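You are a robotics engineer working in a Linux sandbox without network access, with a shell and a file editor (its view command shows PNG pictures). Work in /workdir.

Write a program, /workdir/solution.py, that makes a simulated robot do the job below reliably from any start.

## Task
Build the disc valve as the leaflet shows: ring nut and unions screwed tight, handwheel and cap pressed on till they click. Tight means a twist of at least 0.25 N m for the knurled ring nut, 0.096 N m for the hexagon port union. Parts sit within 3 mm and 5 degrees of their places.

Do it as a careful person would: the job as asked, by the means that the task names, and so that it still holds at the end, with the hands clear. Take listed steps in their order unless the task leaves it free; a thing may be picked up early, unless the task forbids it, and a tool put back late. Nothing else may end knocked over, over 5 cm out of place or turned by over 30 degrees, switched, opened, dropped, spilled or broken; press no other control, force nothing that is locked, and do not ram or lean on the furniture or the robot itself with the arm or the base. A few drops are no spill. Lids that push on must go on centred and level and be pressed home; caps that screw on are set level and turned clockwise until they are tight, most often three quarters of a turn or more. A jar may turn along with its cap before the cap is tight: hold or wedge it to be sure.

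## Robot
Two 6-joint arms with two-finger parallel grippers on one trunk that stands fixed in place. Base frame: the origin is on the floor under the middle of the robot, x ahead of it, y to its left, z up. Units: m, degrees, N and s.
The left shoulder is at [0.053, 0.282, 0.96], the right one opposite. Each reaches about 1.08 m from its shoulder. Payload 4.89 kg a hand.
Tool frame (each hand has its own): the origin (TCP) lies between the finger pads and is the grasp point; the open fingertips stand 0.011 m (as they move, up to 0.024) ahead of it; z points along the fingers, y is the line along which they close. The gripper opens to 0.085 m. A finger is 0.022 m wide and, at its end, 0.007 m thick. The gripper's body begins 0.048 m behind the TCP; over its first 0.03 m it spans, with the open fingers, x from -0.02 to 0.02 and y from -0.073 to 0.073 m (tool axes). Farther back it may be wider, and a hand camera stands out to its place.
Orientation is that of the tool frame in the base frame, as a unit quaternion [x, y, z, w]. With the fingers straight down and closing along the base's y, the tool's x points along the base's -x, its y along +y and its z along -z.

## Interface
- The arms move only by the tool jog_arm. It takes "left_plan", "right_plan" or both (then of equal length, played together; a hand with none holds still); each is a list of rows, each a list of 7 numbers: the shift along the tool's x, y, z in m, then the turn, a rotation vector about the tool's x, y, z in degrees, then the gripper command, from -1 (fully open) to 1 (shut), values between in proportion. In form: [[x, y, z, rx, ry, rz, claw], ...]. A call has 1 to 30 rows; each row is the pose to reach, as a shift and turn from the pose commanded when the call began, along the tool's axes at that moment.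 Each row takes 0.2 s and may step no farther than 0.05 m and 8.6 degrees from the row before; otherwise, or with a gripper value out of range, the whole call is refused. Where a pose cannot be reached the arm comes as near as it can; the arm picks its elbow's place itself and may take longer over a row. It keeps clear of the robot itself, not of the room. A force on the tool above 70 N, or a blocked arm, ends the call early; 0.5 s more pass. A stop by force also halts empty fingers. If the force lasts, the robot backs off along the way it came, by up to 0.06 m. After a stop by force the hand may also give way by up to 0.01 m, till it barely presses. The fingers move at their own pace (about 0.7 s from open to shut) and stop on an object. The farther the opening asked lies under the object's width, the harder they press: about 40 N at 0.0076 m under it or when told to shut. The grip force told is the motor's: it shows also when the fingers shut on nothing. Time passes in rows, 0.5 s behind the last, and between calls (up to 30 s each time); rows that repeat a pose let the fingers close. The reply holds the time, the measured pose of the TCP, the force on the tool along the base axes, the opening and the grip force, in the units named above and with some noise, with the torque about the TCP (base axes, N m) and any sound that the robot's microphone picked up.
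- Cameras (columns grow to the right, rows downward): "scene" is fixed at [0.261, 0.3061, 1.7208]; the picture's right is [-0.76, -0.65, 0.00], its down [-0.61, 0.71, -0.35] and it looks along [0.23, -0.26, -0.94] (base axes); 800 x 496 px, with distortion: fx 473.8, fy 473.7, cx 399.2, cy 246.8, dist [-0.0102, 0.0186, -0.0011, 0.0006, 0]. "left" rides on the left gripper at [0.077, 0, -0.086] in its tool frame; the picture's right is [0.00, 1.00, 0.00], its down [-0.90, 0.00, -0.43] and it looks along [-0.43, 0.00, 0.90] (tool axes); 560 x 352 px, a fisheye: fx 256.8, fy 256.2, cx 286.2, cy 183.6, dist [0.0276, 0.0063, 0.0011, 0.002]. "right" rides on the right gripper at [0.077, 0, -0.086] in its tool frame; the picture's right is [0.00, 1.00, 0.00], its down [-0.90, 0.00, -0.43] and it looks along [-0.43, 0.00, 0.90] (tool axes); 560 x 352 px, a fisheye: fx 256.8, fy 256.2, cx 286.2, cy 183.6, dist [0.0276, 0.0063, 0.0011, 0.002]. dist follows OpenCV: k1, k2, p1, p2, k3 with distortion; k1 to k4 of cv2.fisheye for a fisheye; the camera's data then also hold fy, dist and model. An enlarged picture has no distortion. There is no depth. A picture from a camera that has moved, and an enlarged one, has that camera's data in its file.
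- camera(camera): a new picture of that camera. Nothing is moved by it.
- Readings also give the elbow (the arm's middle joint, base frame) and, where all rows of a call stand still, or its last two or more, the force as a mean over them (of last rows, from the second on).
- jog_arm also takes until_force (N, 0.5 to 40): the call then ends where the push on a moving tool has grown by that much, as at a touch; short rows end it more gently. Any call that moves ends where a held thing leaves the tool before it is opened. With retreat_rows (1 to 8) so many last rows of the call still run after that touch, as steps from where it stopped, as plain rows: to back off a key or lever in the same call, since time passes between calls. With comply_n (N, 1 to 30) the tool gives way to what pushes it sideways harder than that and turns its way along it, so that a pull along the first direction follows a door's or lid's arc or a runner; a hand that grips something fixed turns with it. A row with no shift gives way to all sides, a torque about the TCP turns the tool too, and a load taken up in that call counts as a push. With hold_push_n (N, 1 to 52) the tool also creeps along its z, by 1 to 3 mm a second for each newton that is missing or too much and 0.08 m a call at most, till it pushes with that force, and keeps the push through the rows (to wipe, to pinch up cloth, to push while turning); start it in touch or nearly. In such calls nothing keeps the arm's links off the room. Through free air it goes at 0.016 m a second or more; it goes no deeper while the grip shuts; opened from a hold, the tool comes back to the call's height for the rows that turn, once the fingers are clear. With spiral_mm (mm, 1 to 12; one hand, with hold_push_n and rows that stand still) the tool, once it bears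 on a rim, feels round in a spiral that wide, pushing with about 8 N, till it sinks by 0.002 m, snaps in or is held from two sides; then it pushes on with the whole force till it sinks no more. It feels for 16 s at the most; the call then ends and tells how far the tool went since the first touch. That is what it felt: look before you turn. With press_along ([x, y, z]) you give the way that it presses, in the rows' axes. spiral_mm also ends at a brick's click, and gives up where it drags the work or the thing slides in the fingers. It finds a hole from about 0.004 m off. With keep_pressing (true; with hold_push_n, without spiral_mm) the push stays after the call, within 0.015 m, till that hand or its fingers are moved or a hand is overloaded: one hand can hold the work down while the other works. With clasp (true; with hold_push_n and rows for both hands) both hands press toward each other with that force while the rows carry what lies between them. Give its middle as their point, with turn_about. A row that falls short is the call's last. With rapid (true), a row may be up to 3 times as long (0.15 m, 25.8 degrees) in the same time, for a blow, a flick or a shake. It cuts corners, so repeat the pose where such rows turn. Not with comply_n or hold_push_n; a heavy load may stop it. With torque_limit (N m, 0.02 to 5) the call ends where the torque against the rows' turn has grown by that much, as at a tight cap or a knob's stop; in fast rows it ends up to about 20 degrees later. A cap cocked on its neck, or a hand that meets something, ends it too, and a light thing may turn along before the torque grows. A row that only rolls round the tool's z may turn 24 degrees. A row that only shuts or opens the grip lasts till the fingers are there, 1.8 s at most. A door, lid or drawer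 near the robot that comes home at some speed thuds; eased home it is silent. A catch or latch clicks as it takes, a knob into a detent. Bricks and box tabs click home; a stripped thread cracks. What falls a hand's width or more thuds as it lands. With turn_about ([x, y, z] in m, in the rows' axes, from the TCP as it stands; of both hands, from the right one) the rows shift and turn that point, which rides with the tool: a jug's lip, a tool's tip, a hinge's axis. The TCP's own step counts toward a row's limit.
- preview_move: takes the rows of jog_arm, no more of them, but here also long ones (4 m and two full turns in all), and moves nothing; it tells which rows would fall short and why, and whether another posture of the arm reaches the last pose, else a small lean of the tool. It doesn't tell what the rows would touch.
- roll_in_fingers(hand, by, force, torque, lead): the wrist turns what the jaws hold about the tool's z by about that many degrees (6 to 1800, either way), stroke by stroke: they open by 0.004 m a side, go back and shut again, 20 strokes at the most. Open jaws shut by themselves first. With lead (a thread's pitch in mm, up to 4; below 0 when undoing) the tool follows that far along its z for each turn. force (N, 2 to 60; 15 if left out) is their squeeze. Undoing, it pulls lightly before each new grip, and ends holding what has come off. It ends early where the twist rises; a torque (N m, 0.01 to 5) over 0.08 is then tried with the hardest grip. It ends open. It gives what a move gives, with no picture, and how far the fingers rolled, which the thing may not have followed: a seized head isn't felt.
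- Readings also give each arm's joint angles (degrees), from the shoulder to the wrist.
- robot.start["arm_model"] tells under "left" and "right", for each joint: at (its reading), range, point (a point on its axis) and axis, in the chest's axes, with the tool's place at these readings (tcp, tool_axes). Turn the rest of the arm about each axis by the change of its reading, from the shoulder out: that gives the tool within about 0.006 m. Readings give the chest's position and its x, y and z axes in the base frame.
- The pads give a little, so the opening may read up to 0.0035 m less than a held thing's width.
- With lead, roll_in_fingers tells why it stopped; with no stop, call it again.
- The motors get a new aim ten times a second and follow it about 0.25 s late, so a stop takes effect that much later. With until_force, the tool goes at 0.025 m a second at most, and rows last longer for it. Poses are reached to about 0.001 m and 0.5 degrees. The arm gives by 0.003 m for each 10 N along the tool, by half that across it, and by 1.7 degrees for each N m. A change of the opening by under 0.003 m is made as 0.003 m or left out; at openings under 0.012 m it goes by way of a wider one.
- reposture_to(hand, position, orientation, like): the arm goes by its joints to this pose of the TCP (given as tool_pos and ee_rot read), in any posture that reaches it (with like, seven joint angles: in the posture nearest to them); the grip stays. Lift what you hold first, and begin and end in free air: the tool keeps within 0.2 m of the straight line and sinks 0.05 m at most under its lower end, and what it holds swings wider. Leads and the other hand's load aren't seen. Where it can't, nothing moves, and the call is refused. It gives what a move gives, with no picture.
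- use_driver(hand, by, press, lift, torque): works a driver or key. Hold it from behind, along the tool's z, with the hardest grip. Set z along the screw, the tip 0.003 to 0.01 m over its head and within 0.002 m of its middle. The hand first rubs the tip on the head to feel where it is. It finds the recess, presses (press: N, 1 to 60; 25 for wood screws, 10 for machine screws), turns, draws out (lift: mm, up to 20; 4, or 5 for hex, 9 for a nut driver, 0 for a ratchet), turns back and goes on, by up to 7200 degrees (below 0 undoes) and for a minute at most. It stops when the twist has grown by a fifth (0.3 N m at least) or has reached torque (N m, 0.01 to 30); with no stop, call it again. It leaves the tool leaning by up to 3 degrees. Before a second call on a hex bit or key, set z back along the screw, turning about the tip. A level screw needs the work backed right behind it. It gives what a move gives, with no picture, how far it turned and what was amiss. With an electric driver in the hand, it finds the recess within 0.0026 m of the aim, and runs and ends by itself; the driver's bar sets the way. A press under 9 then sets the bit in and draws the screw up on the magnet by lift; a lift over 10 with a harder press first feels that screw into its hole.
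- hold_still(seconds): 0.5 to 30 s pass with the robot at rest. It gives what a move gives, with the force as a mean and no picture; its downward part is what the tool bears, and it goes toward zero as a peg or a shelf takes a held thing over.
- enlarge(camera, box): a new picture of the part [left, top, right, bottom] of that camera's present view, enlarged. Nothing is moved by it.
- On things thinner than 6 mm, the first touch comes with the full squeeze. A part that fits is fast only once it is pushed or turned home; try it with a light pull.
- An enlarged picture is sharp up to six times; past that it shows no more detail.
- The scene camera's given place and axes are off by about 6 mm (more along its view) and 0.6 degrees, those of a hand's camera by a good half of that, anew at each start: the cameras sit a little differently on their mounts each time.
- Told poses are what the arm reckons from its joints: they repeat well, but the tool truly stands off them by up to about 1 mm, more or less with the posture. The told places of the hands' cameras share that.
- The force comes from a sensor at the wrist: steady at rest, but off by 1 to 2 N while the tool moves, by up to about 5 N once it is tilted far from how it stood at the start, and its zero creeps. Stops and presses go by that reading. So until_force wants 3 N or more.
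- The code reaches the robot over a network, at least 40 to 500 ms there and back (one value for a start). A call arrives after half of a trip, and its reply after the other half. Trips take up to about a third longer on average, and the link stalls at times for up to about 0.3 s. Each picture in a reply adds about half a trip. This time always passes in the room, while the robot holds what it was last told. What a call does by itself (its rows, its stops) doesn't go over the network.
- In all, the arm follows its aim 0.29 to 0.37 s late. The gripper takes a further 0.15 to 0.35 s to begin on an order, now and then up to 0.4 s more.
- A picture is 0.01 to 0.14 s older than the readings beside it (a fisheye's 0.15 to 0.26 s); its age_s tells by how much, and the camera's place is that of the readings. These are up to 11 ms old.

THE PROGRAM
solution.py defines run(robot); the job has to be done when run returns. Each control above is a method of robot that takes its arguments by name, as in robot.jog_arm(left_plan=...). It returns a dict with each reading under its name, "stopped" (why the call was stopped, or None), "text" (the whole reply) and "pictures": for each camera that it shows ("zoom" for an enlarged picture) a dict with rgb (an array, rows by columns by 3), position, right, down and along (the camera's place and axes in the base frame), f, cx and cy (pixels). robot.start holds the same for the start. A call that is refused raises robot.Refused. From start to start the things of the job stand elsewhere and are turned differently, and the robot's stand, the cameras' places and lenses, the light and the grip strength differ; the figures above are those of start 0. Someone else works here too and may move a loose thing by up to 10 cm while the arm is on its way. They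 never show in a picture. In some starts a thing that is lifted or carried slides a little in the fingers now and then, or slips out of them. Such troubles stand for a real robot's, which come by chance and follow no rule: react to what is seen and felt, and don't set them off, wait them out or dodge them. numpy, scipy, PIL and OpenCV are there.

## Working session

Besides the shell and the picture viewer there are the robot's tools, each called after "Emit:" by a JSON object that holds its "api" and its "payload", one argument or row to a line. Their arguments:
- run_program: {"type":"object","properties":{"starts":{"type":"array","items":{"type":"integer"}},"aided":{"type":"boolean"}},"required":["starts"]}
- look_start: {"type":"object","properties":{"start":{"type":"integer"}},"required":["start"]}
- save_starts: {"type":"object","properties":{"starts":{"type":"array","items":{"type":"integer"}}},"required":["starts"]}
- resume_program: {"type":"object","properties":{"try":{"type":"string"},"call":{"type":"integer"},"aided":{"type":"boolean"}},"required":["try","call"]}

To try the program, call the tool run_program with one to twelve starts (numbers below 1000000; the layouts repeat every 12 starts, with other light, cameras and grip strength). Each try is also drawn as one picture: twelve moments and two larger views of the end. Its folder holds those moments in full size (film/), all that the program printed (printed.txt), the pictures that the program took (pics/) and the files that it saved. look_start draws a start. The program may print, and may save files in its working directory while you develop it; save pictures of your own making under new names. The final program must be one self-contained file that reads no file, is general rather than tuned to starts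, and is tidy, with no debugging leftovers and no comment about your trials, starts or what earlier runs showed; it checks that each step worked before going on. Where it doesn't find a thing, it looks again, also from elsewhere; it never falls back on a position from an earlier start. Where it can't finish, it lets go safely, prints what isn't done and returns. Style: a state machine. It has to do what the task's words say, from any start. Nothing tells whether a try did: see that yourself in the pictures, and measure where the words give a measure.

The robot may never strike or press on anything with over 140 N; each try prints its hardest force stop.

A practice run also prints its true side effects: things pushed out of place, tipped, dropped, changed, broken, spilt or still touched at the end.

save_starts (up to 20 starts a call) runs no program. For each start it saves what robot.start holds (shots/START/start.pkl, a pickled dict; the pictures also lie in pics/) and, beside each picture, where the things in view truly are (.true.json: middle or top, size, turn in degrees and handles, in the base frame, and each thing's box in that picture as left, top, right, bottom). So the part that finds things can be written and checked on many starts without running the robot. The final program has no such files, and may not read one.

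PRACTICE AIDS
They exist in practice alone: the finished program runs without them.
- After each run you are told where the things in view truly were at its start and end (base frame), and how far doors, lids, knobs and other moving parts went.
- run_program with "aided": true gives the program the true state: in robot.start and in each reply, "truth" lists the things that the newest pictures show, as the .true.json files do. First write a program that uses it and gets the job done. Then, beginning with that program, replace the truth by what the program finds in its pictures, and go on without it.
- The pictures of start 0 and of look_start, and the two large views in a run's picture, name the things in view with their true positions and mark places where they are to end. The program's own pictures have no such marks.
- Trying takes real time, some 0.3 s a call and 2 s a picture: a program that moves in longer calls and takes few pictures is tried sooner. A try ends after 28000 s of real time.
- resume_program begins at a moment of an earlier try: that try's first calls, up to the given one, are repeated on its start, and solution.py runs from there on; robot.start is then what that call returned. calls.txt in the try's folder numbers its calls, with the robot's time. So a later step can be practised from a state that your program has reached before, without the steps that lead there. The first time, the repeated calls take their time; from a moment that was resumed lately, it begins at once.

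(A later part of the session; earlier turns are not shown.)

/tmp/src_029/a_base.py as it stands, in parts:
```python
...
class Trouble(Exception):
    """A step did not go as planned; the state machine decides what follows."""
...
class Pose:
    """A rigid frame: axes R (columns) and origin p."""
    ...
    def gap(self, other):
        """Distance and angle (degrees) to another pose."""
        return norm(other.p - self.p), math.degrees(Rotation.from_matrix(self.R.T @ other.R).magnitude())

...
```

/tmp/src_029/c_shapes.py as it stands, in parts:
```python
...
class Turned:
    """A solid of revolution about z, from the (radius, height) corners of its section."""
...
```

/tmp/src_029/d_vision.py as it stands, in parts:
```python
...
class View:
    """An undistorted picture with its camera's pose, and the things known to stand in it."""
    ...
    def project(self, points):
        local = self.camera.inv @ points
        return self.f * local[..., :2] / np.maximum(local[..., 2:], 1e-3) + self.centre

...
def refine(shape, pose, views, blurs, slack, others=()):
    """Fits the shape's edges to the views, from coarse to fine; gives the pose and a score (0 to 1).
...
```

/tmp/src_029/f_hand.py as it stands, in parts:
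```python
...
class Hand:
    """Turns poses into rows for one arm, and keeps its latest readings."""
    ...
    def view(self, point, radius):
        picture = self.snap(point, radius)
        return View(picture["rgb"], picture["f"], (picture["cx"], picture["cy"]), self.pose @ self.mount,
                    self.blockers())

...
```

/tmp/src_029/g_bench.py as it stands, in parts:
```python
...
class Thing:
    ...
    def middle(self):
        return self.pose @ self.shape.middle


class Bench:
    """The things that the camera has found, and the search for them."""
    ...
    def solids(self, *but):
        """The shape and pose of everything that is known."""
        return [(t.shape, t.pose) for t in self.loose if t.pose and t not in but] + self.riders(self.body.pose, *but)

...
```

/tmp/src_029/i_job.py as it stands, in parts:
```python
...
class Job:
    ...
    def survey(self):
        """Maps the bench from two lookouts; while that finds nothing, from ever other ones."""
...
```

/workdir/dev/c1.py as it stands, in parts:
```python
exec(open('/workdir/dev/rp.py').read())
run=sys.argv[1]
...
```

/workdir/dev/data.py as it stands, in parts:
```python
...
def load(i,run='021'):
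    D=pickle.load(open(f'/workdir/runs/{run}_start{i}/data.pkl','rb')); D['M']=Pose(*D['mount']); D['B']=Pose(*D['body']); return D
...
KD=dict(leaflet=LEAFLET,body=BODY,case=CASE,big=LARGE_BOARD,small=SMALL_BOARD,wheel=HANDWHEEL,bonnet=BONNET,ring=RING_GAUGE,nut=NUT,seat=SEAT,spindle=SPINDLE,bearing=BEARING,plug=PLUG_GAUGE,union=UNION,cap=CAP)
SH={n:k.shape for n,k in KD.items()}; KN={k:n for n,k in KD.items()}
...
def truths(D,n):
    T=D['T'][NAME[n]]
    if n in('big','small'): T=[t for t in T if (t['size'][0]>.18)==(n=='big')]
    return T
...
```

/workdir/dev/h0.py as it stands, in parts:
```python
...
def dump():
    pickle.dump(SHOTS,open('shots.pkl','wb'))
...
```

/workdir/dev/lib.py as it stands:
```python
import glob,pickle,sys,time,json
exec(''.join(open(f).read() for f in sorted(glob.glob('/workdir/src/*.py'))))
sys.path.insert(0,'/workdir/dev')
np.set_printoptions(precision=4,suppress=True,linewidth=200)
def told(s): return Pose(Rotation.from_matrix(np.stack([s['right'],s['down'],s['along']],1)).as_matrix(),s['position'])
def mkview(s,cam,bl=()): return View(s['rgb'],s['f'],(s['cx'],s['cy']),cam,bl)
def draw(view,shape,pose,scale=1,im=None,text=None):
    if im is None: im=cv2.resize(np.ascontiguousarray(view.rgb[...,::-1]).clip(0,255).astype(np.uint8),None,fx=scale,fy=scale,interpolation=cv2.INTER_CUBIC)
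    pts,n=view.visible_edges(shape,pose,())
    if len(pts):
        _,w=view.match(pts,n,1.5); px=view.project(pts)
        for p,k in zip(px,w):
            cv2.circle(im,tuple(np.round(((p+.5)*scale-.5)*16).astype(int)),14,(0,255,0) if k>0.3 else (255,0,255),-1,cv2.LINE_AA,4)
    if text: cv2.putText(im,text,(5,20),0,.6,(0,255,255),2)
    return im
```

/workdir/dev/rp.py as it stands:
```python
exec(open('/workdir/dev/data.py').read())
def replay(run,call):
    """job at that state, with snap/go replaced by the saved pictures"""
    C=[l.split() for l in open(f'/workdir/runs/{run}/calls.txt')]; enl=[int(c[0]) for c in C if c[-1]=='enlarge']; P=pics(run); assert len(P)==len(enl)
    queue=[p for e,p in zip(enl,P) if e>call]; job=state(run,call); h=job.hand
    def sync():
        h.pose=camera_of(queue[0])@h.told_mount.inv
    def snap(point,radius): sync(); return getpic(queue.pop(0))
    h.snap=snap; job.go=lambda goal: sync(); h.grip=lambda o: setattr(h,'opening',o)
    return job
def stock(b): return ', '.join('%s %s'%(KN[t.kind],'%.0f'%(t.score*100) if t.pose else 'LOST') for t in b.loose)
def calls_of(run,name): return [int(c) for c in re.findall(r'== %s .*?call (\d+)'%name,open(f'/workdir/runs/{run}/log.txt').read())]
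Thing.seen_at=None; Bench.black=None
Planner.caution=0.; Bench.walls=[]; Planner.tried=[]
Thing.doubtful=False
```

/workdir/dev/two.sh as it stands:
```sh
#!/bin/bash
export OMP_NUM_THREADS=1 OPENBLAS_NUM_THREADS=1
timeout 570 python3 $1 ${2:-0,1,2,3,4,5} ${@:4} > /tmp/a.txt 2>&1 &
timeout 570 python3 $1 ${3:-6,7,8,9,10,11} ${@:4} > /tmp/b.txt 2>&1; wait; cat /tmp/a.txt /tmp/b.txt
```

```bash
cd /workdir; cat dev/hook.py; cat src/c_shapes.py | sed -n 1,140p
```

```text
# ================= DEV HOOKS =================
import pickle,time,os,resource,sys
np.set_printoptions(precision=1,suppress=True,linewidth=200)
_KINDS={k.name:k for k in FIXTURES+SMALL_THINGS}; _KINDS['wall']=Kind('wall',WALL); _SHAPES={id(k.shape):k.name for k in _KINDS.values()}
_G=dict(calls=0,clock=0,n=0,truth={},job=None,t0=time.time()); _LOG=open('log.txt','w',buffering=1)
_TN={'seat':'white valve seat','spindle':'slotted valve spindle','bearing':'bronze thrust bearing','bonnet':'brass valve bonnet','ring nut':'knurled ring nut','handwheel':'red valve handwheel','cap':'white handwheel cap','port union':'hexagon port union','valve body':'blue valve body'}
def _log(*a): print('%6.1f'%_G['clock'],*a,file=_LOG)
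class _Spy:
    def __init__(s,r): s.r=r; s.start=r.start; s.Refused=r.Refused
    def __getattr__(s,n):
        f=getattr(s.r,n)
        def g(**k):
            r=f(**k); _G['calls']+=1; _G['clock']=r.get('clock',_G['clock'])
            for t in r.get('truth',[]): _G['truth'].setdefault(t['name'],{})[_G['calls']]=[u for u in r['truth'] if u['name']==t['name']]
            ex=[l for l in r.get('text','').split('\n') if l.startswith('heard')]
            if r.get('stopped') or ex: _log('   !',n,(r.get('stopped') or '')[:110],*ex)
            return r
        return g
class _P(pickle.Pickler):
    def persistent_id(s,o):
        if isinstance(o,Kind): return ('k',o.name)
        if id(o) in _SHAPES: return ('s',_SHAPES[id(o)])
        if isinstance(o,_Spy): return ('r',)
        if isinstance(o,type) and o.__name__ in _CL: return ('c',o.__name__)
_CL=('Pose','Job','Hand','Linkage','Bench','Thing','Planner','Grasp','Balls','Gripper','Slab')
def _enc(o,memo):
    if isinstance(o,Kind): return ('@k',o.name)
    if id(o) in _SHAPES: return ('@s',_SHAPES[id(o)])
    if isinstance(o,_Spy): return ('@r',)
    if type(o).__name__ in _CL:
        if id(o) not in memo: memo[id(o)]=None; memo[id(o)]=(type(o).__name__,{k:_enc(v,memo) for k,v in vars(o).items() if k!='lens'})
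        return ('@o',id(o))
    if type(o) in (list,tuple): return type(o)(_enc(v,memo) for v in o)
    return o
def _dec(o,memo,made,spy):
    if type(o) is tuple and o and isinstance(o[0],str) and o[0][:1]=='@':
        if o[0]=='@k': return _KINDS[o[1]]
        if o[0]=='@s': return _KINDS[o[1]].shape
        if o[0]=='@r': return spy
        if o[1] not in made:
            c,d=memo[o[1]]; x=made[o[1]]=object.__new__(globals()[c]); vars(x).update({k:_dec(v,memo,made,spy) for k,v in d.items()})
        return made[o[1]]
    if type(o) in (list,tuple): return type(o)(_dec(v,memo,made,spy) for v in o)
    return o
def _err(kind,mid):
    T=_G['truth'].get(_TN.get(kind.name),{}).get(_G['calls'])
    if not T: return ''
    t=min(T,key=lambda t:norm(mid-t['centre'])); return ' true d%s tilt %s'%((mid-t['centre'])*1000,t['tilt'])
def _draw(views,shape,pose,others,tag):
    ims=[]
    for v in views:
        im=np.ascontiguousarray(v.rgb[...,::-1]).clip(0,255).astype(np.uint8); pts,n=v.visible_edges(shape,pose,others)
        if len(pts):
            _,w=v.match(pts,n,1.5)
            for p,k in zip(v.project(pts),w): cv2.circle(im,tuple(np.round(p*16).astype(int)),12,(0,255,0) if k>0.3 else (255,0,255),-1,cv2.LINE_AA,4)
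        ims.append(im)
    im=np.hstack(ims); cv2.putText(im,tag,(5,22),0,.6,(0,255,255),2); _G['n']+=1; cv2.imwrite('f%03d.jpg'%_G['n'],im,[1,80]); return 'f%03d'%_G['n']
_last=[None]; _bf=best_fit; _rf=refine
def best_fit(shape,guesses,views,blurs,slack,others=()):
    r=_bf(shape,guesses,views,blurs,slack,others); _last[0]=(views,shape,r[0],others,r[1])
    if sys._getframe(1).f_code.co_name=='calibrate': _log('    calibrate %.2f'%r[1],(r[0].p-guesses[0].p)*1000,_draw(views,shape,r[0],others,'%.2f'%r[1]))
    return r
def refine(shape,pose,views,blurs,slack,others=()):
    r=_rf(shape,pose,views,blurs,slack,others); _last[0]=(views,shape,r[0],others,r[1])
    if sys._getframe(1).f_code.co_name in('pick',):
        _log('   ',sys._getframe(1).f_code.co_name,'%.2f'%r[1],(r[0].p-pose.p)*1000,_draw(views,shape,r[0],others,'%.2f'%r[1]))
    return r
def _wrap(c,n,after):
    f=getattr(c,n)
    def g(s,*a,**k):
        pre=getattr(getattr(s,'hand',None),'held',None),getattr(getattr(s,'body',None),'pose',None)
        r=f(s,*a,**k); after(s,r,pre,*a); return r
    g.__name__=n; setattr(c,n,g)
def _pic(tag): v,sh,p,o,sc=_last[0]; return '%.2f '%sc+_draw(v,sh,p,o,tag+' %.2f'%sc)
_wrap(Bench,'follow_body',lambda s,r,pre,*a:_log('    body',r,_pic('body'),(_last[0][2].p-pre[1].p)*1000,'%.1f'%heading(_last[0][2].R[:,0]),_err(BODY,s.body.pose.p+.019*UP)))
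def _fp(s,r,pre,part,*a):
    P=s.body.pose.inv@_last[0][2]; _log('    part',r,_pic(part.kind.name),P.p*1000,'tilt %.1f spin %.0f'%(angle(P.z,UP),heading(P.R[:,0])),_err(part.kind,_last[0][2]@part.shape.middle))
_wrap(Bench,'follow_part',_fp)
_wrap(Bench,'close_fit',lambda s,r,pre,t,views,*a:_log('    close %.2f'%r[1],_draw(views,t.shape,r[0],s.solids(t),'close %.2f'%r[1]),'moved',(r[0]@t.shape.middle-t.middle)*1000,'tilt %.0f foot %.1f'%(angle(r[0].z,UP),((r[0]@t.shape.skin)[:,2].min()-s.top)*1000),_err(t.kind,r[0]@t.shape.middle)))
def _ih(s,r,pre):
    h=s.hand; m=h.load.middle; v,sh,_,o,_=_last[0]; _last[0]=(v,sh,h.held,o,_rf(sh,h.held,v,[.25],[.01]*6)[1]); _log('    held',r,_pic('held'),(h.held@m-pre[0]@m)*1000,'%.1f deg w %.1f'%(angle(h.held.z,pre[0].z),h.opening*1000),_err(s.kind,h.pose@h.held@m))
_wrap(Job,'look_in_hand',_ih)
def _ts(s,r,pre,views,c,reach,kinds,*a):
    if kinds is SUPPORTS or kinds is FIXTURES and len(views)>1: return
    _G['v']=views
    _log('    stock',', '.join('%s %s'%(t.kind.name[-6:],'%.0f'%(t.score*100) if t.pose else 'LOST') for t in s.loose))
    im=np.ascontiguousarray(views[0].rgb[...,::-1]).clip(0,255).astype(np.uint8)
    for t in s.loose:
        if t.pose:
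            for p in views[0].project(views[0].visible_edges(t.shape,t.pose,())[0]): cv2.circle(im,tuple(np.round(p*16).astype(int)),10,(0,255,0),-1,cv2.LINE_AA,4)
    _G['n']+=1; cv2.imwrite('f%03d.jpg'%_G['n'],im,[1,80]); _log('    f%03d'%_G['n'])
_wrap(Bench,'take_stock',_ts)
_wrap(Bench,'suspect',lambda s,r,pre,t,views,*a:_log('    suspect',t.pose and ('%.2f'%t.score,t.middle*1000,round(angle(t.pose.z,UP)),_err(t.kind,t.middle),_draw(views[:1],t.shape,t.pose,(),'suspect'))))
def _pl(s,r,pre,t,site): g=r[0]; _log('    plan w%.0f+%.0f lean %.0f'%(g.width*1e3,(g.opening-g.width)*1e3,angle(g.tool.z,-UP)),'fit' if r[1] is None else 'rest tilt %.0f'%angle(r[1].z,UP))
_wrap(Planner,'plan',_pl)
_wrap(Hand,'feel_towards',lambda s,r,pre,goal,f:_log('    feel',r,(s.pose.p-goal.p)*1000,'F',s.force))
_pl0=Hand.play
def _play(s,poses,**o):
    y=s.yaw; r=_pl0(s,poses,**o); who=sys._getframe(1).f_code.co_name
    if 'hold_push_n' in o or who=='twist_to': _log('    %s'%who,r,'yaw %.1f>%.1f z %.1f F'%(y,s.yaw,(s.pose.p[2]-.74)*1000),s.force,'T %.3f w %.1f'%(s.twist,s.opening*1000))
    elif not r and 'until_force' not in o: _log('    short',who,sys._getframe(2).f_code.co_name,np.array(poses[-1].gap(s.pose))*[1000,1])
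    return r
Hand.play=_play
_sm=solve_mount
def solve_mount(*a):
    r=_sm(*a); _log('    mount',r[0].p*1000,r[1].p*1000,'rms %.2f'%r[2]); return r
def _state(n):
    f=getattr(Job,n)
    def g(s):
        if n not in('choose',):
            _log('==',n,s.todo[0][0].name if s.todo else '','call',_G['calls'],'real %.0f'%(time.time()-_G['t0']),'rss %d'%(resource.getrusage(0).ru_maxrss/1024))
            if s.calibrated:
                memo={}; root=_enc(s,memo); os.makedirs('st',exist_ok=True); pickle.dump((n,root,memo,_G['n']),open('st_%04d.pkl'%_G['calls'],'wb'))
        try: return f(s)
        except Trouble as e: _log('TROUBLE',e); raise
    g.__name__=n; setattr(Job,n,g)
for _n in 'find_body make_room calibrate survey choose confirm inspect pick set_down place check screw line_up tighten press recover finish give_up'.split(): _state(_n)
def run(robot):
    spy=_Spy(robot)
    if robot.start.get('clock',1)>0 and RESUME:
        n,root,memo,_G['n']=pickle.load(open('/workdir/runs/%s/st_%04d.pkl'%RESUME,'rb')); _G['calls']=RESUME[1]
        job=_dec(root,memo,{},spy); D=spy.r.camera(camera=job.hand.side)['pictures'][job.hand.side]; _G['calls']+=1
        for h in job.hands: h.lens=D
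        if not hasattr(job,'helper'):
            job.helper=[h for h in job.hands if h is not job.hand][0]; job.way_back=None; n={'tighten':'line_up'}.get(n,n); job.visits.clear()
        for h in job.hands: h.note(robot.start) if h.side+'_tool_pos' in robot.start else h.rest()
        job.visits[n]=max(job.visits[n]-1,0); job.run(getattr(job,n))
    else: job=Job(spy); job.run(job.find_body)
    print('clock',_G['clock'],'calls',_G['calls'],'real %.0f'%(time.time()-_G['t0']),'rss %d'%(resource.getrusage(0).ru_maxrss/1024))
RESUME=None

# ---------------------------------------------------------------- shapes
# Every shape has a middle, a size (the radius of a ball round it), a signed distance to its
# surface, and the edges that a camera sees of it. Dimensions are given in mm.

def box_depth(points, half):
    """Signed distance to a box round the origin: below 0 inside."""
    q = np.abs(points) - half
    return np.linalg.norm(np.maximum(q, 0), axis=-1) + np.minimum(q.max(-1), 0)


def polyline(corners, spacing):
    """Points and tangents spread along a polyline."""
    corners = np.asarray(corners, float)
    legs = np.diff(corners, axis=0)
    ends = np.concatenate([[0], np.cumsum(np.linalg.norm(legs, axis=1))])
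    count = max(2, round(ends[-1] / spacing))
    at = (np.arange(count) + 0.5) * ends[-1] / count
    leg = np.searchsorted(ends, at) - 1
    tangents = unit(legs[leg])
    return corners[leg] + tangents * (at - ends[leg])[:, None], tangents


def circle(radius, z, spacing, x=0.0, y=0.0):
    t = np.linspace(0, 2 * np.pi, max(12, round(2 * np.pi * radius / spacing)), endpoint=False)
    return (np.stack([x + radius * np.cos(t), y + radius * np.sin(t), z + 0 * t], 1),
            np.stack([-np.sin(t), np.cos(t), 0 * t], 1))


def rectangle(x, y, z, spacing, rounded=0.0):
    """The straight sides of a level rectangle with these half sizes."""
    sides = [([rounded - x, s * y, z], [x - rounded, s * y, z]) for s in (-1, 1)]
    sides += [([s * x, rounded - y, z], [s * x, y - rounded, z]) for s in (-1, 1)]
    return join(polyline(side, spacing) for side in sides)


def join(curves):
    return tuple(np.concatenate(column) for column in zip(*curves))


class Turned:
    """A solid of revolution about z, from the (radius, height) corners of its section."""

    CELL, MARGIN = 0.2 * MM, 40 * MM
    period = 0.0

    def __init__(self, section, spacing=1.6, smooth=()):
        self.section = np.array(section, float) * MM
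        self.spacing = spacing * MM
        self.radius, self.height = self.section.max(0)
        self.middle = np.array([0, 0, self.height / 2])
        self.size = math.hypot(self.radius, self.height / 2)
        rims = [circle(r, z, self.spacing) for r, z in self.section if r > 0]
        self.creases = join(circle(r, z, self.spacing) for k, (r, z) in enumerate(self.section)
                            if r > 0 and k not in smooth)
        pairs = list(zip(self.section, np.roll(self.section, -1, 0)))
        self.walls = [(a[0], polyline([a[1] * UP, b[1] * UP], self.spacing)[0])
                      for a, b in pairs if a[0] == b[0] > 0 and b[1] - a[1] > 3 * MM]
        self.skin = join(rims)[0][::3]
        mask = np.zeros(self.cells(self.section.max(0) + self.MARGIN).astype(int)[::-1], np.uint8)
        cv2.fillPoly(mask, [np.round(self.cells(self.section) * 16).astype(np.int32)], 1, shift=4)
        self.field = (ndimage.distance_transform_edt(1 - mask) - ndimage.distance_transform_edt(mask)
                      + 0.5 + 0.5 * mask) * self.CELL

    def surface(self):
        """Points all over the solid, closely spaced."""
        closed = np.column_stack([np.vstack([self.section, self.section[:1]]), np.zeros(len(self.section) + 1)])
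        rings = np.vstack([polyline(closed, 1.2 * MM)[0][:, :2], self.section])
        points = join(circle(r, z, 1.2 * MM) for r, z in rings)[0]
        return points[self.distance(points) < 0.4 * MM]

    def cells(self, radius_height):
        return (radius_height + [0, self.MARGIN]) / self.CELL

    def distance(self, points, inset=0.0):
        """Signed distance of points in the shape's frame; far away it is a lower bound."""
        column = (np.hypot(points[..., 0], points[..., 1]) + inset) / self.CELL + 0.5
        row = (points[..., 2] + self.MARGIN) / self.CELL + 0.5
        return self.field[np.clip(row, 0, self.field.shape[0] - 1).astype(int),
                          np.minimum(column, self.field.shape[1] - 1).astype(int)]

    def edges(self, eye):
        """Points and tangents of the creases, and of the walls' outlines as seen from the eye."""
        curves = [self.creases]
        for radius, spine in self.walls:
            if radius < math.hypot(eye[0], eye[1]):
                spread = math.degrees(math.acos(radius / math.hypot(eye[0], eye[1])))
                for sign in (-1, 1):
                    foot = radius * level(heading(eye) + sign * spread)
                    curves.append((foot + spine, np.tile(UP, (len(spine), 1))))
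        return join(curves)


class Union(Turned):
    """The port union: short thread below the hexagon, long thread above it, corners on x."""

    period, yaw_step = 60.0, 30.0
    FLAT, CORNER = 8.5 * MM, 9.8 * MM

    def __init__(self):
        super().__init__([(4, 0), (5.7, 0), (6.3, 0.6), (6.3, 5.3), (5.6, 5.8), (5.6, 7), (8.5, 7),
                          (9.8, 7.7), (9.8, 16.3), (8.5, 17), (6.3, 17), (6.3, 26.5), (5.7, 27),
                          (4, 27), (3.5, 26.5), (3.5, 0.5)], 1.0, smooth=(2, 3, 4, 6, 7, 8, 9, 10))
        self.walls = [wall for wall in self.walls if wall[0] < self.FLAT]
        curves = [self.creases]
        across = np.linspace(-1, 1, 7)[:, None]
        for k in range(6):
            corner, out = self.CORNER * level(60 * k), level(60 * k + 30)
            curves.append(polyline([corner + 7.7 * MM * UP, corner + 16.3 * MM * UP], self.spacing))
            side = self.FLAT * out + across * np.cross(UP, out) * self.CORNER / 2
            curves += [polyline(side + (z + sag * across ** 2) * MM * UP, self.spacing)
                       for z, sag in ((7, 0.7), (17, -0.7))]
        self.creases = join(curves)
        self.skin = self.skin[self.distance(self.skin) < 0.5 * MM]

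    def distance(self, points):
        flats = np.abs(points @ np.array([level(30), level(90), level(150)]).T).max(-1)
        return np.maximum(super().distance(points), flats - self.FLAT)


class Handwheel(Turned):
    """A drum with twelve lobes, a recess on top and a hole through it."""

    period, yaw_step = 30.0, 10.0

    def __init__(self):
        super().__init__([(5.6, 0), (21.4, 0), (22, 0.7), (22, 18.3), (21.4, 19), (10.95, 19),
                          (10.15, 18.2), (10.15, 13), (4.6, 13), (4.6, 1)], smooth=(1, 2, 3, 4))
        t = np.linspace(0, 2 * np.pi, 289)
        rim = (self.radius - self.dent(t))[:, None] * np.stack([np.cos(t), np.sin(t), 0 * t], 1)
        self.creases = join([self.creases] + [polyline(rim + z * MM * UP, self.spacing) for z in (0.7, 18.3)])
        self.walls = []

    @staticmethod
    def dent(t):
        return 1.27 * MM * (1 - np.cos(12 * t))

    def distance(self, points):
        outer = np.hypot(points[..., 0], points[..., 1]) > 15 * MM
```

```bash
cd /workdir; cat > dev/c2.py <<'EOF'
exec(open('/workdir/dev/rp.py').read())
for run in sys.argv[1].split(','):
    n=int(run.split('start')[1]); D=load(n%12); call=calls_of(run,'survey')[0]
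    job=replay(run,call); b=job.bench; b.decoys=[]
    V=[]; C=[]
    al=Bench.align
    def spy(self,view,kinds):
        c0=view.camera; 
        for t in self.loose:
            if t.pose and t.kind in kinds:
                p,s=refine(t.shape,t.pose,[view],[4,2.5,1.5,1,.6],self.LEVEL,self.solids(t)); print('   align',KN[t.kind],'%.2f'%s,(p.p-t.pose.p)[:2]*1000,'%.2f'%p.gap(t.pose)[1])
        al(self,view,kinds); V.append(view); C.append(c0); print('  cam',c0.p,'moved',(view.camera.p-c0.p)*1000,Rotation.from_matrix(view.camera.R@c0.R.T).as_rotvec(degrees=True))
    Bench.align=spy
    job.survey(); Bench.align=al; print(run,stock(b),'top',b.top)
    for k in 'body big small case wheel bonnet ring nut seat spindle bearing plug cap'.split():
        t=truths(D,k)[0]; c=np.array(t['centre']); th=[x for x in b.loose if x.kind is KD[k]][0]
        R=th.pose.R if th.pose else np.eye(3)
        P=Pose(R,c-R@(SH[k].middle if k!='body' else [0,0,.019]))
        if k=='case': P=Pose(R,[c[0],c[1],.74])
        out=[]
        for v,c0 in zip(V,C):
          for cam in (c0,v.camera):
            keep=v.camera; v.camera=cam
            Q,s=refine(SH[k],P,[v],[4,2.5,1.5,1,.6],[8,8,.05,.02,.02,3],b.solids(th)); out.append('%.2f (%4.1f %4.1f)'%(s,*((Q.p-P.p)[:2]*1000))); v.camera=keep
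        print('%8s'%k,c[:2],'v0 raw/al',out[0],out[1],' v1 raw/al',out[2],out[3], 'z %.1f'%((th.middle[2]-c[2])*1000) if th.pose else '')
EOF
python3 dev/c2.py 030_start68,028_start51,026_start29
```

```text
   align body 0.71 [-1.0957 -0.3914] 0.03
  cam [ 0.575  -0.464   1.2799] moved [0.1095 0.028  0.0399] [ 0.0344 -0.096  -0.0427]
   align body 0.69 [ 0.3939 -1.0797] 0.07
   align case 0.76 [0.1792 4.1546] 0.07
   align big 0.65 [ 0.3281 -1.6979] 0.14
   align small 0.54 [ 0.2469 -0.6268] 0.03
  cam [ 0.5655 -0.3075  1.28  ] moved [-1.8408 -0.3586 -0.2785] [ 0.0562 -0.1906 -0.4627]
030_start68 leaflet 53, body 69, case 62, big 59, small 47, wheel 49, bonnet 54, ring LOST, nut 82, seat 52, spindle 46, bearing 61, plug 36, cap 50, union 29, union 25 top 0.7401487873700726
    body [ 0.505 -0.351] v0 raw/al 0.71 (-1.7 -0.2) 0.71 (-0.6  0.2)  v1 raw/al 0.69 (-0.2 -1.0) 0.68 (-0.6 -0.3) z -6.8
     big [ 0.518 -0.462] v0 raw/al 0.74 ( 0.0 -0.0) 0.75 ( 1.0  0.4)  v1 raw/al 0.68 ( 1.4 -1.4) 0.66 ( 0.2 -0.6) z 0.1
   small [ 0.518 -0.235] v0 raw/al 0.47 (-1.4 -0.5) 0.47 (-0.3 -0.1)  v1 raw/al 0.58 (-0.0 -0.7) 0.57 ( 0.5 -0.3) z 0.1
    case [ 0.744 -0.402] v0 raw/al 0.88 (-1.1  1.0) 0.88 (-0.0  1.3)  v1 raw/al 0.77 ( 0.2  0.2) 0.78 (-0.6 -1.1) z 0.1
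   wheel [ 0.584 -0.216] v0 raw/al 0.60 (-2.2  0.0) 0.60 (-1.0  0.5)  v1 raw/al 0.49 (-0.7 -0.9) 0.49 (-0.1 -0.9) z 4.0
  bonnet [ 0.518 -0.5  ] v0 raw/al 0.67 (-0.3 -0.3) 0.67 ( 0.6  0.1)  v1 raw/al 0.51 ( 1.4 -1.1) 0.50 (-0.3 -0.4) z 1.5
    ring [ 0.806 -0.22 ] v0 raw/al 0.50 (-2.2  1.6) 0.50 (-0.8  2.0)  v1 raw/al 0.56 (-0.9  0.3) 0.57 ( 0.0 -1.4) 
     nut [ 0.584 -0.427] v0 raw/al 0.87 (-0.7 -0.1) 0.87 ( 0.2  0.2)  v1 raw/al 0.82 ( 0.7 -1.0) 0.82 (-0.4 -0.9) z 3.3
    seat [ 0.614 -0.495] v0 raw/al 0.70 (-0.4  0.3) 0.70 ( 0.6  0.6)  v1 raw/al 0.53 ( 1.1 -0.6) 0.54 (-0.6 -0.7) z 3.9
 spindle [ 0.45 -0.5 ] v0 raw/al 0.39 ( 1.5  3.0) 0.38 ( 2.7  3.4)  v1 raw/al 0.50 ( 1.2 -1.5) 0.50 (-0.4 -0.1) z 7.1
 bearing [ 0.418 -0.274] v0 raw/al 0.60 (-1.7 -1.2) 0.60 (-0.5 -0.8)  v1 raw/al 0.63 (-0.5 -1.8) 0.64 (-0.1 -0.5) z -0.5
    plug [ 0.699 -0.225] v0 raw/al 0.40 (-2.9 -0.1) 0.40 (-1.7  0.3)  v1 raw/al 0.36 (-1.5 -0.8) 0.37 (-1.1 -1.8) z 5.6
     cap [ 0.473 -0.175] v0 raw/al 0.57 (-2.7 -1.0) 0.57 (-1.5 -0.5)  v1 raw/al 0.57 (-1.4 -1.3) 0.56 (-0.3 -0.5) z 0.8
   align body 0.76 [-1.4961  1.021 ] 0.03
  cam [ 0.5604 -0.024   1.2797] moved [ 0.1532 -0.0954  0.0538] [-0.1033 -0.1388 -0.0197]
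   align body 0.75 [ 0.4657 -0.9836] 0.01
   align case 0.91 [ 0.7399 -1.0225] 0.03
   align big 0.74 [ 1.2129 -1.7582] 0.12
   align small 0.55 [ 0.5302 -0.9381] 0.01
  cam [0.4953 0.0488 1.2804] moved [-0.3914 -0.7016 -0.7421] [0.1918 0.0287 0.0164]
028_start51 leaflet 69, body 76, case 90, big 74, small 62, wheel 65, bonnet 62, ring 44, nut 84, seat 75, spindle 58, bearing 57, plug 48, cap 66, union 45, union 35 top 0.7397173338793425
    body [ 0.467 -0.001] v0 raw/al 0.76 (-1.0  0.9) 0.76 ( 0.5 -0.1)  v1 raw/al 0.73 ( 0.9 -1.1) 0.75 ( 0.4 -0.0) z -7.3
     big [ 0.587 -0.066] v0 raw/al 0.79 (-1.9  0.7) 0.77 (-0.4 -0.4)  v1 raw/al 0.76 ( 0.7 -2.1) 0.75 (-0.2 -0.5) z -0.3
   small [0.426 0.094] v0 raw/al 0.73 (-0.9  1.4) 0.72 ( 0.6  0.3)  v1 raw/al 0.55 ( 1.1 -0.6) 0.54 ( 0.5  0.4) z -0.3
    case [0.704 0.136] v0 raw/al 0.88 (-1.2  0.1) 0.90 ( 0.3 -1.0)  v1 raw/al 0.90 ( 1.0 -1.9) 0.87 ( 0.1 -0.8) z -0.4
   wheel [ 0.513 -0.09 ] v0 raw/al 0.53 (-1.2  0.3) 0.53 ( 0.2 -0.7)  v1 raw/al 0.66 ( 0.7 -1.8) 0.67 ( 0.1 -0.5) z -1.6
  bonnet [ 0.614 -0.093] v0 raw/al 0.69 (-1.6  0.3) 0.69 (-0.2 -0.8)  v1 raw/al 0.57 ( 0.4 -1.8) 0.59 (-0.5 -0.4) z -1.9
    ring [0.619 0.309] v0 raw/al 0.58 (-0.7  0.1) 0.58 ( 0.8 -1.2)  v1 raw/al 0.55 ( 1.3 -2.4) 0.55 ( 0.6 -1.3) z -0.2
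     nut [0.609 0.005] v0 raw/al 0.87 (-1.0  0.7) 0.87 ( 0.4 -0.3)  v1 raw/al 0.85 ( 0.9 -1.4) 0.85 ( 0.0 -0.3) z -0.9
    seat [0.557 0.064] v0 raw/al 0.76 (-1.1  0.9) 0.76 ( 0.4 -0.1)  v1 raw/al 0.78 ( 1.1 -1.4) 0.78 ( 0.4 -0.3) z 0.2
 spindle [ 0.566 -0.141] v0 raw/al 0.59 (-1.9  0.6) 0.59 (-0.5 -0.4)  v1 raw/al 0.59 (-0.1 -1.7) 0.59 (-0.9 -0.1) z -2.5
 bearing [0.523 0.125] v0 raw/al 0.72 (-1.7  1.2) 0.72 (-0.2  0.1)  v1 raw/al 0.74 ( 0.5 -1.0) 0.75 (-0.2  0.0) z 0.1
    plug [0.547 0.229] v0 raw/al 0.51 (-0.5  1.4) 0.51 ( 0.9  0.2)  v1 raw/al 0.45 ( 1.5 -0.8) 0.46 ( 0.8  0.0) z -1.0
     cap [0.369 0.017] v0 raw/al 0.69 (-1.5  1.4) 0.68 ( 0.1  0.3)  v1 raw/al 0.62 ( 0.4 -0.7) 0.60 (-0.1  0.4) z -1.1
   align body 0.73 [-1.0122  0.8711] 0.03
  cam [0.4403 0.0825 1.2799] moved [ 0.0963 -0.084   0.0052] [-0.0866 -0.0986 -0.0204]
   align body 0.69 [-0.8152  0.0867] 0.08
   align case 0.84 [-1.0454  0.3275] 0.11
   align big 0.67 [-0.7775  0.2466] 0.09
   align small 0.52 [-0.6323  0.308 ] 0.01
  cam [0.5268 0.2108 1.2792] moved [ 0.1152 -0.2964  0.1485] [ 0.005  -0.0715  0.0019]
026_start29 leaflet 68, body 73, case 87, big 71, small 52, wheel 69, bonnet 55, ring 56, nut 81, seat 61, spindle 58, bearing 65, plug 48, cap 70, union 52, union 41 top 0.7396490019255472
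    body [0.401 0.069] v0 raw/al 0.72 (-1.8  1.1) 0.73 (-0.8  0.3)  v1 raw/al 0.71 (-1.5  0.4) 0.72 (-0.8  0.2) z -7.4
     big [0.516 0.004] v0 raw/al 0.77 (-1.2  1.4) 0.78 (-0.2  0.4)  v1 raw/al 0.71 (-0.9  1.0) 0.72 (-0.1  0.8) z -0.4
   small [0.356 0.165] v0 raw/al 0.53 (-2.1  1.2) 0.53 (-1.0  0.3)  v1 raw/al 0.52 (-1.6  0.7) 0.52 (-0.7  0.5) z -0.4
    case [0.634 0.206] v0 raw/al 0.90 (-1.8  1.5) 0.90 (-0.7  0.6)  v1 raw/al 0.80 (-1.7  1.0) 0.83 (-0.9  0.7) z -0.4
   wheel [0.463 0.019] v0 raw/al 0.61 (-1.5  1.1) 0.60 (-0.6  0.3)  v1 raw/al 0.69 (-0.9  0.7) 0.68 (-0.1  0.5) z -1.3
  bonnet [ 0.543 -0.023] v0 raw/al 0.60 (-1.6  1.7) 0.61 (-0.6  0.7)  v1 raw/al 0.56 (-1.0  1.3) 0.58 (-0.2  1.0) z -1.2
    ring [0.549 0.379] v0 raw/al 0.62 (-1.9  1.6) 0.62 (-0.9  0.6)  v1 raw/al 0.62 (-1.6  0.5) 0.62 (-0.8  0.3) z 0.8
     nut [0.538 0.076] v0 raw/al 0.84 (-1.2  0.7) 0.84 (-0.2 -0.2)  v1 raw/al 0.82 (-0.7  0.2) 0.82 ( 0.1 -0.1) z -0.8
    seat [0.591 0.025] v0 raw/al 0.69 (-0.4  1.3) 0.69 ( 0.6  0.4)  v1 raw/al 0.58 (-0.6  1.2) 0.59 ( 0.2  0.9) z -0.2
 spindle [ 0.495 -0.071] v0 raw/al 0.56 (-1.8  1.9) 0.56 (-0.9  0.9)  v1 raw/al 0.58 (-1.1  1.8) 0.58 (-0.4  1.5) z -1.5
 bearing [0.517 0.144] v0 raw/al 0.62 (-1.4  0.8) 0.62 (-0.4 -0.1)  v1 raw/al 0.68 (-1.1 -0.0) 0.68 (-0.4 -0.3) z 0.8
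    plug [0.477 0.3  ] v0 raw/al 0.47 (-1.8  1.6) 0.46 (-0.8  0.6)  v1 raw/al 0.49 (-1.3  1.0) 0.49 (-0.5  0.7) z -0.3
     cap [0.473 0.176] v0 raw/al 0.72 (-1.7  1.9) 0.72 (-0.7  1.0)  v1 raw/al 0.68 (-1.4  1.2) 0.68 (-0.7  1.0) z 0.2
```

```bash
cd /workdir; grep -n "stock\|TROUBLE\|==" runs/028_start51/log.txt | head -14 | cut -c1-250; grep -n "stock\|TROUBLE\|==" runs/026_start29/log.txt | head -9 | cut -c1-250; cat > dev/c3.py <<'EOF'
# cache the first survey's raw views of all runs
exec(open('/workdir/dev/rp.py').read())
runs=sorted(r.split('/')[-1] for r in glob.glob('/workdir/runs/02[6789]_start*')+glob.glob('/workdir/runs/030_start*') if not r.endswith('t53'))
for run in runs[int(sys.argv[1])::2]:
    n=int(run.split('start')[1]); D=load(n%12); call=calls_of(run,'survey')[0]
    job=replay(run,call); b=job.bench; b.decoys=[]; V=[]
    mv=Hand.map_view
    def spy(self,*a):
        v=mv(self,*a); V.append(v)
        if len(V)==2: raise Trouble()
        return v
    Hand.map_view=spy
    try: job.survey()
    except Trouble: pass
    Hand.map_view=mv
    out=[]
    for k in('ring','plug'):
        c=np.array(truths(D,k)[0]['centre'])
        for v in V:
            px=np.round(v.project(c)).astype(int); x0,y0=np.maximum(px-80,0)
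            out.append((k,c,np.float16(v.rgb[y0:y0+160,x0:x0+160]),v.f,v.centre-[x0,y0],v.camera.R,v.camera.p,v.grain))
    pickle.dump(out,open(f'/tmp/g_{run}.pkl','wb'))
EOF
dev/two.sh dev/c3.py 0 1; ls /tmp/g_*.pkl | wc -l
python3 - <<'EOF'
import pickle,glob,numpy as np,cv2
ims=[]
for f in sorted(glob.glob('/tmp/g_*.pkl'))[::4][:10]:
    for o in pickle.load(open(f,'rb'))[2:]:
        p=np.zeros((160,160,3),np.uint8); a=np.clip(np.float32(o[2]),0,255).astype(np.uint8); p[:a.shape[0],:a.shape[1]]=a
        ims.append(cv2.resize(p[15:145,15:145],None,fx=2.4,fy=2.4,interpolation=cv2.INTER_CUBIC))
cv2.imwrite('/tmp/m.jpg',np.vstack([np.hstack(ims[i:i+5]) for i in range(0,20,5)])[...,::-1])
EOF
```

```text
1:   0.0 == find_body seat call 0 real 0 rss 119
2:   9.6     stock eaflet 74, e body 65, e case 75,  board 67,  board 70, dwheel LOST, bonnet LOST,  gauge LOST, ng nut LOST, seat LOST, pindle LOST, earing LOST,  gauge LOST, cap LOST,  union LOST,  union LOST
4:   9.6 == make_room seat call 6 real 31 rss 166
5:  22.6 == calibrate seat call 7 real 43 rss 166
11:  46.0 TROUBLE the valve body is not where it was
12:  46.0 == recover seat call 17 real 96 rss 178
13:  46.0 == find_body seat call 17 real 96 rss 178
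14:  60.0     stock eaflet 79, e body 63, e case 89,  board 70,  board 69, dwheel LOST, bonnet LOST,  gauge LOST, ng nut LOST, seat LOST, pindle LOST, earing LOST,  gauge LOST, cap LOST,  union LOST,  union LOST
16:  60.0 == make_room seat call 23 real 140 rss 194
17:  73.3 == calibrate seat call 24 real 153 rss 194
24:  99.7 == survey seat call 35 real 196 rss 195
25: 111.0     stock eaflet 69, e body 75, e case 90,  board 75,  board 62, dwheel 65, bonnet 61,  gauge 44, ng nut 84, seat 76, pindle 58, earing 56,  gauge 48, cap 66,  union 46,  union 42
27: 111.0 == inspect seat call 45 real 232 rss 369
30: 131.1 == pick seat call 49 real 253 rss 369
1:   0.0 == find_body seat call 0 real 0 rss 119
2:   9.7     stock eaflet 76, e body 65, e case 86,  board 66,  board 69, dwheel LOST, bonnet LOST,  gauge LOST, ng nut LOST, seat LOST, pindle LOST, earing LOST,  gauge LOST, cap LOST,  union LOST,  union LOST
4:   9.7 == make_room seat call 6 real 32 rss 166
5:  23.1 == calibrate seat call 7 real 40 rss 166
12:  46.9 == survey seat call 17 real 82 rss 167
13:  56.6     stock eaflet 56, e body 70, e case 61,  board 67,  board 50, dwheel 65, bonnet 46,  gauge LOST, ng nut 60, seat 59, pindle 51, earing 63,  gauge 45, cap 67,  union 45,  union 24
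15:  56.6 == inspect seat call 27 real 165 rss 358
18:  93.3 == pick seat call 31 real 191 rss 358
21: 102.5 == place seat call 36 real 199 rss 358
43
```

View /tmp/m.jpg

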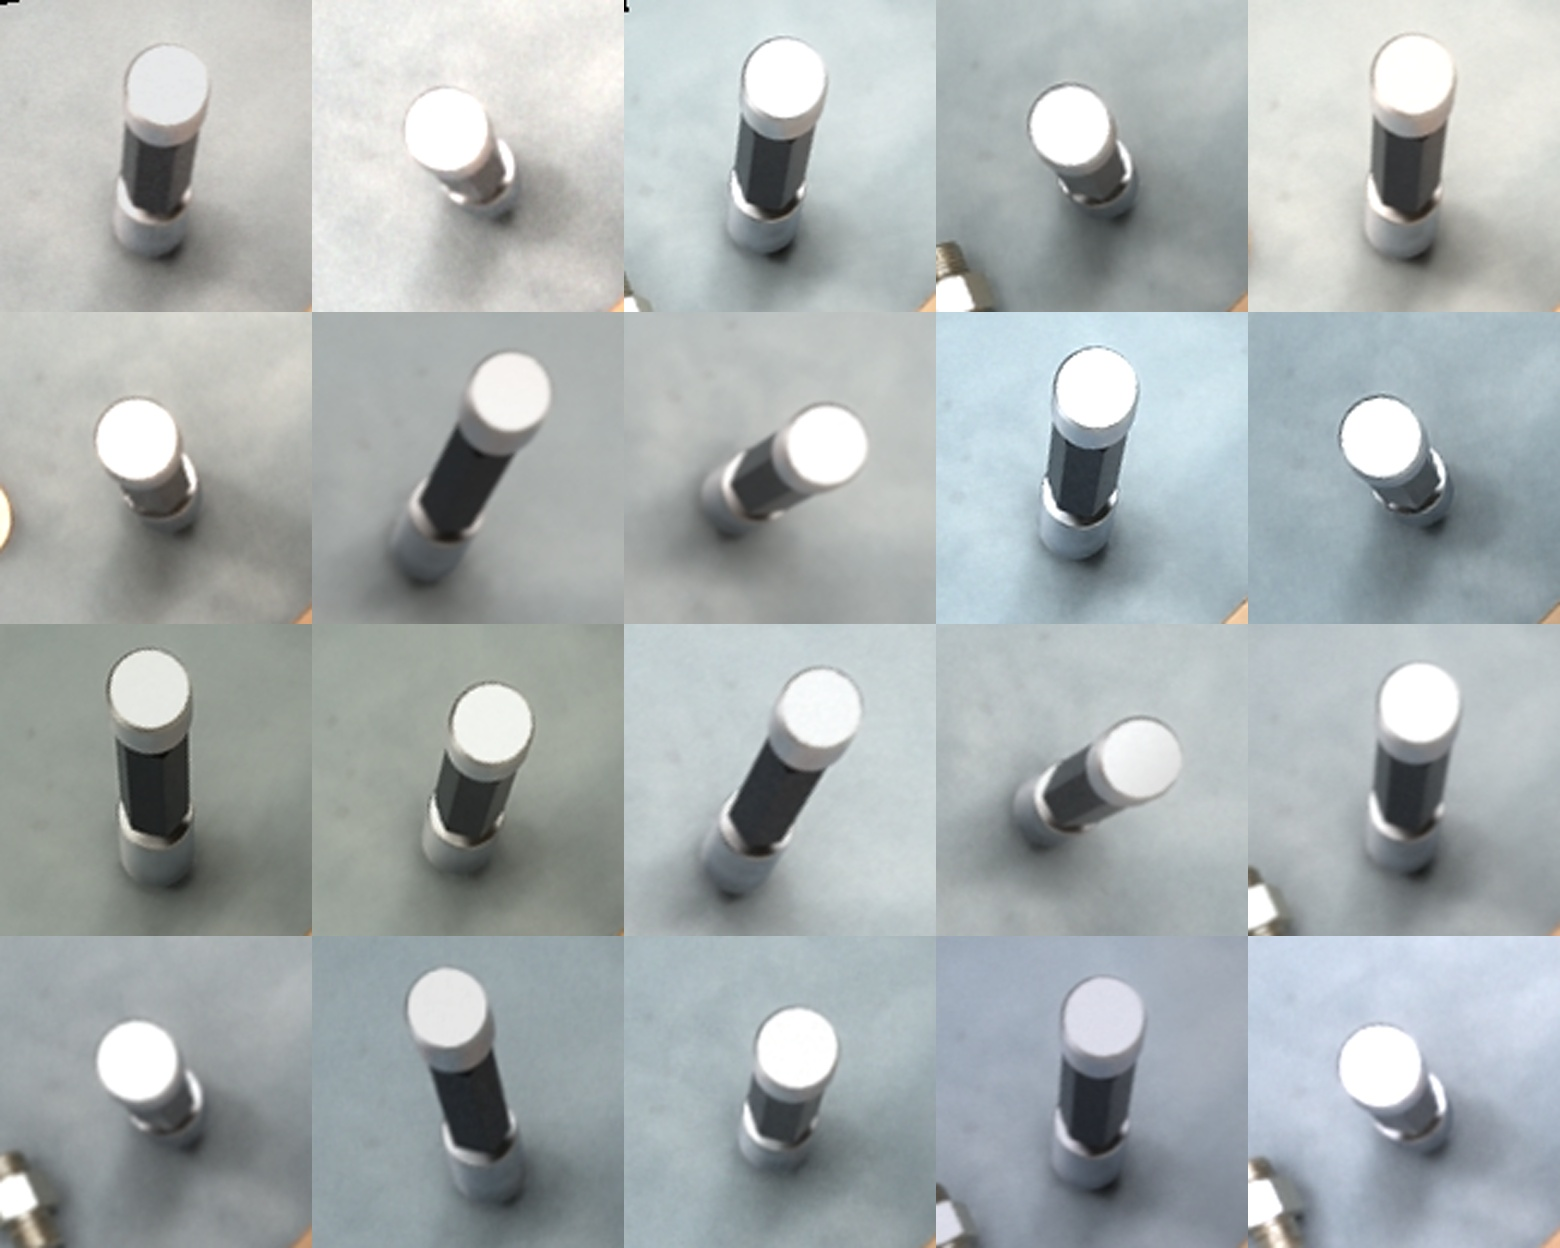

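```bash
cd /workdir; cat > dev/c4.py <<'EOF'
exec(open('/workdir/dev/lib.py').read())
which=sys.argv[1]
S=[]
for f in sorted(glob.glob('/tmp/g_*.pkl'))[::2]:
    for k,c,rgb,f_,cen,R,p,grain in pickle.load(open(f,'rb')):
        if k==which:
            v=View(np.float32(rgb),f_,cen,Pose(R,p)); v.grain=grain; S.append((v,Pose(None,[c[0],c[1],.74])))
def mk(x):
    if which=='plug':
        lo,r1,g,hi,ch,r2=x
        return Turned([(0,0),(10,0),(10,lo-1),(r1,lo),(g,lo),(g,hi),(10,hi),(10,79),(ch,80),(0,80)],smooth=SM)
    ro,ri,rt,rh=x
    return Turned([(ri,0),(ro,0),(ro,21),(rt,22),(rh,22),(ri,21.4)],smooth=SM)
def ev(x,first=False):
    sh=mk(x); out=[]
    for i,(v,P) in enumerate(S):
        Q,s=refine(sh,P,[v],[2.5,1.5,1,.6] if first else [1,.6],[5,5,.05,.02,.02,.02]); out.append(s)
        if first: S[i]=(v,Q)
    return np.array(out)
x=[24,9,8.5,70,9,0] if which=='plug' else [24,10,23,10.6]
SM=(); s=ev(x,True); print('start',s.mean(),s.min())
for SM in ([(4,),(4,7),(3,4,7),(2,4,7),(2,3,7),(1,2,4,7),(1,4,7)] if which=='plug' else [(2,),(5,),(2,5),(0,2,5),(1,2,5),(0,1,2,5)]):
    s=ev(x); print(SM,'%.3f %.3f'%(s.mean(),s.min()),flush=True)
SM=(4,7) if which=='plug' else (2,5)
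best=ev(x).mean()
for rnd in range(2):
  for i,st in enumerate([1,.4,.3,1,.2] if which=='plug' else [.3,.3,.2,.2]):
    for sg in(1,-1):
        while True:
            y=list(x); y[i]+=sg*st/(1+rnd); m=ev(y).mean()
            if m>best: best,x=m,y
            else: break
  print(x,best,ev(x,True).min(),flush=True)
for SM in ([(4,),(4,7),(3,4,7),(2,4,7),(2,3,7),(1,2,4,7),(1,4,7)] if which=='plug' else [(2,),(5,),(2,5),(0,2,5),(1,2,5),(0,1,2,5)]):
    s=ev(x); print(SM,'%.3f %.3f'%(s.mean(),s.min()),flush=True)
EOF
dev/two.sh dev/c4.py plug ring
```

```text
start 0.42669191048340704 0.32200008246711687
(4,) 0.438 0.351
(4, 7) 0.458 0.377
(3, 4, 7) 0.481 0.387
(2, 4, 7) 0.461 0.356
(2, 3, 7) 0.457 0.339
(1, 2, 4, 7) 0.531 0.394
(1, 4, 7) 0.509 0.396
[25.0, 9.8, 8.8, 71.0, 9, 0] 0.4939306525027156 0.3702757345716103
[25.0, 9.8, 8.950000000000001, 71.0, 9.1, 0] 0.49453968192047165 0.3571745520703133
(4,) 0.469 0.360
(4, 7) 0.495 0.363
(3, 4, 7) 0.495 0.370
(2, 4, 7) 0.497 0.368
(2, 3, 7) 0.463 0.347
(1, 2, 4, 7) 0.574 0.395
(1, 4, 7) 0.557 0.386
start 0.5711333154948453 0.4889757093573504
(2,) 0.591 0.492
(5,) 0.557 0.471
(2, 5) 0.576 0.469
(0, 2, 5) 0.604 0.476
(1, 2, 5) 0.660 0.532
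(0, 1, 2, 5) 0.736 0.555
[23.4, 10.600000000000001, 23.2, 10.4] 0.6103257014985255 0.5139113309880637
[23.25, 10.750000000000002, 23.099999999999998, 10.4] 0.6124578703768796 0.499514730694228
(2,) 0.618 0.512
(5,) 0.625 0.517
(2, 5) 0.612 0.503
(0, 2, 5) 0.639 0.516
(1, 2, 5) 0.696 0.554
(0, 1, 2, 5) 0.773 0.572
```

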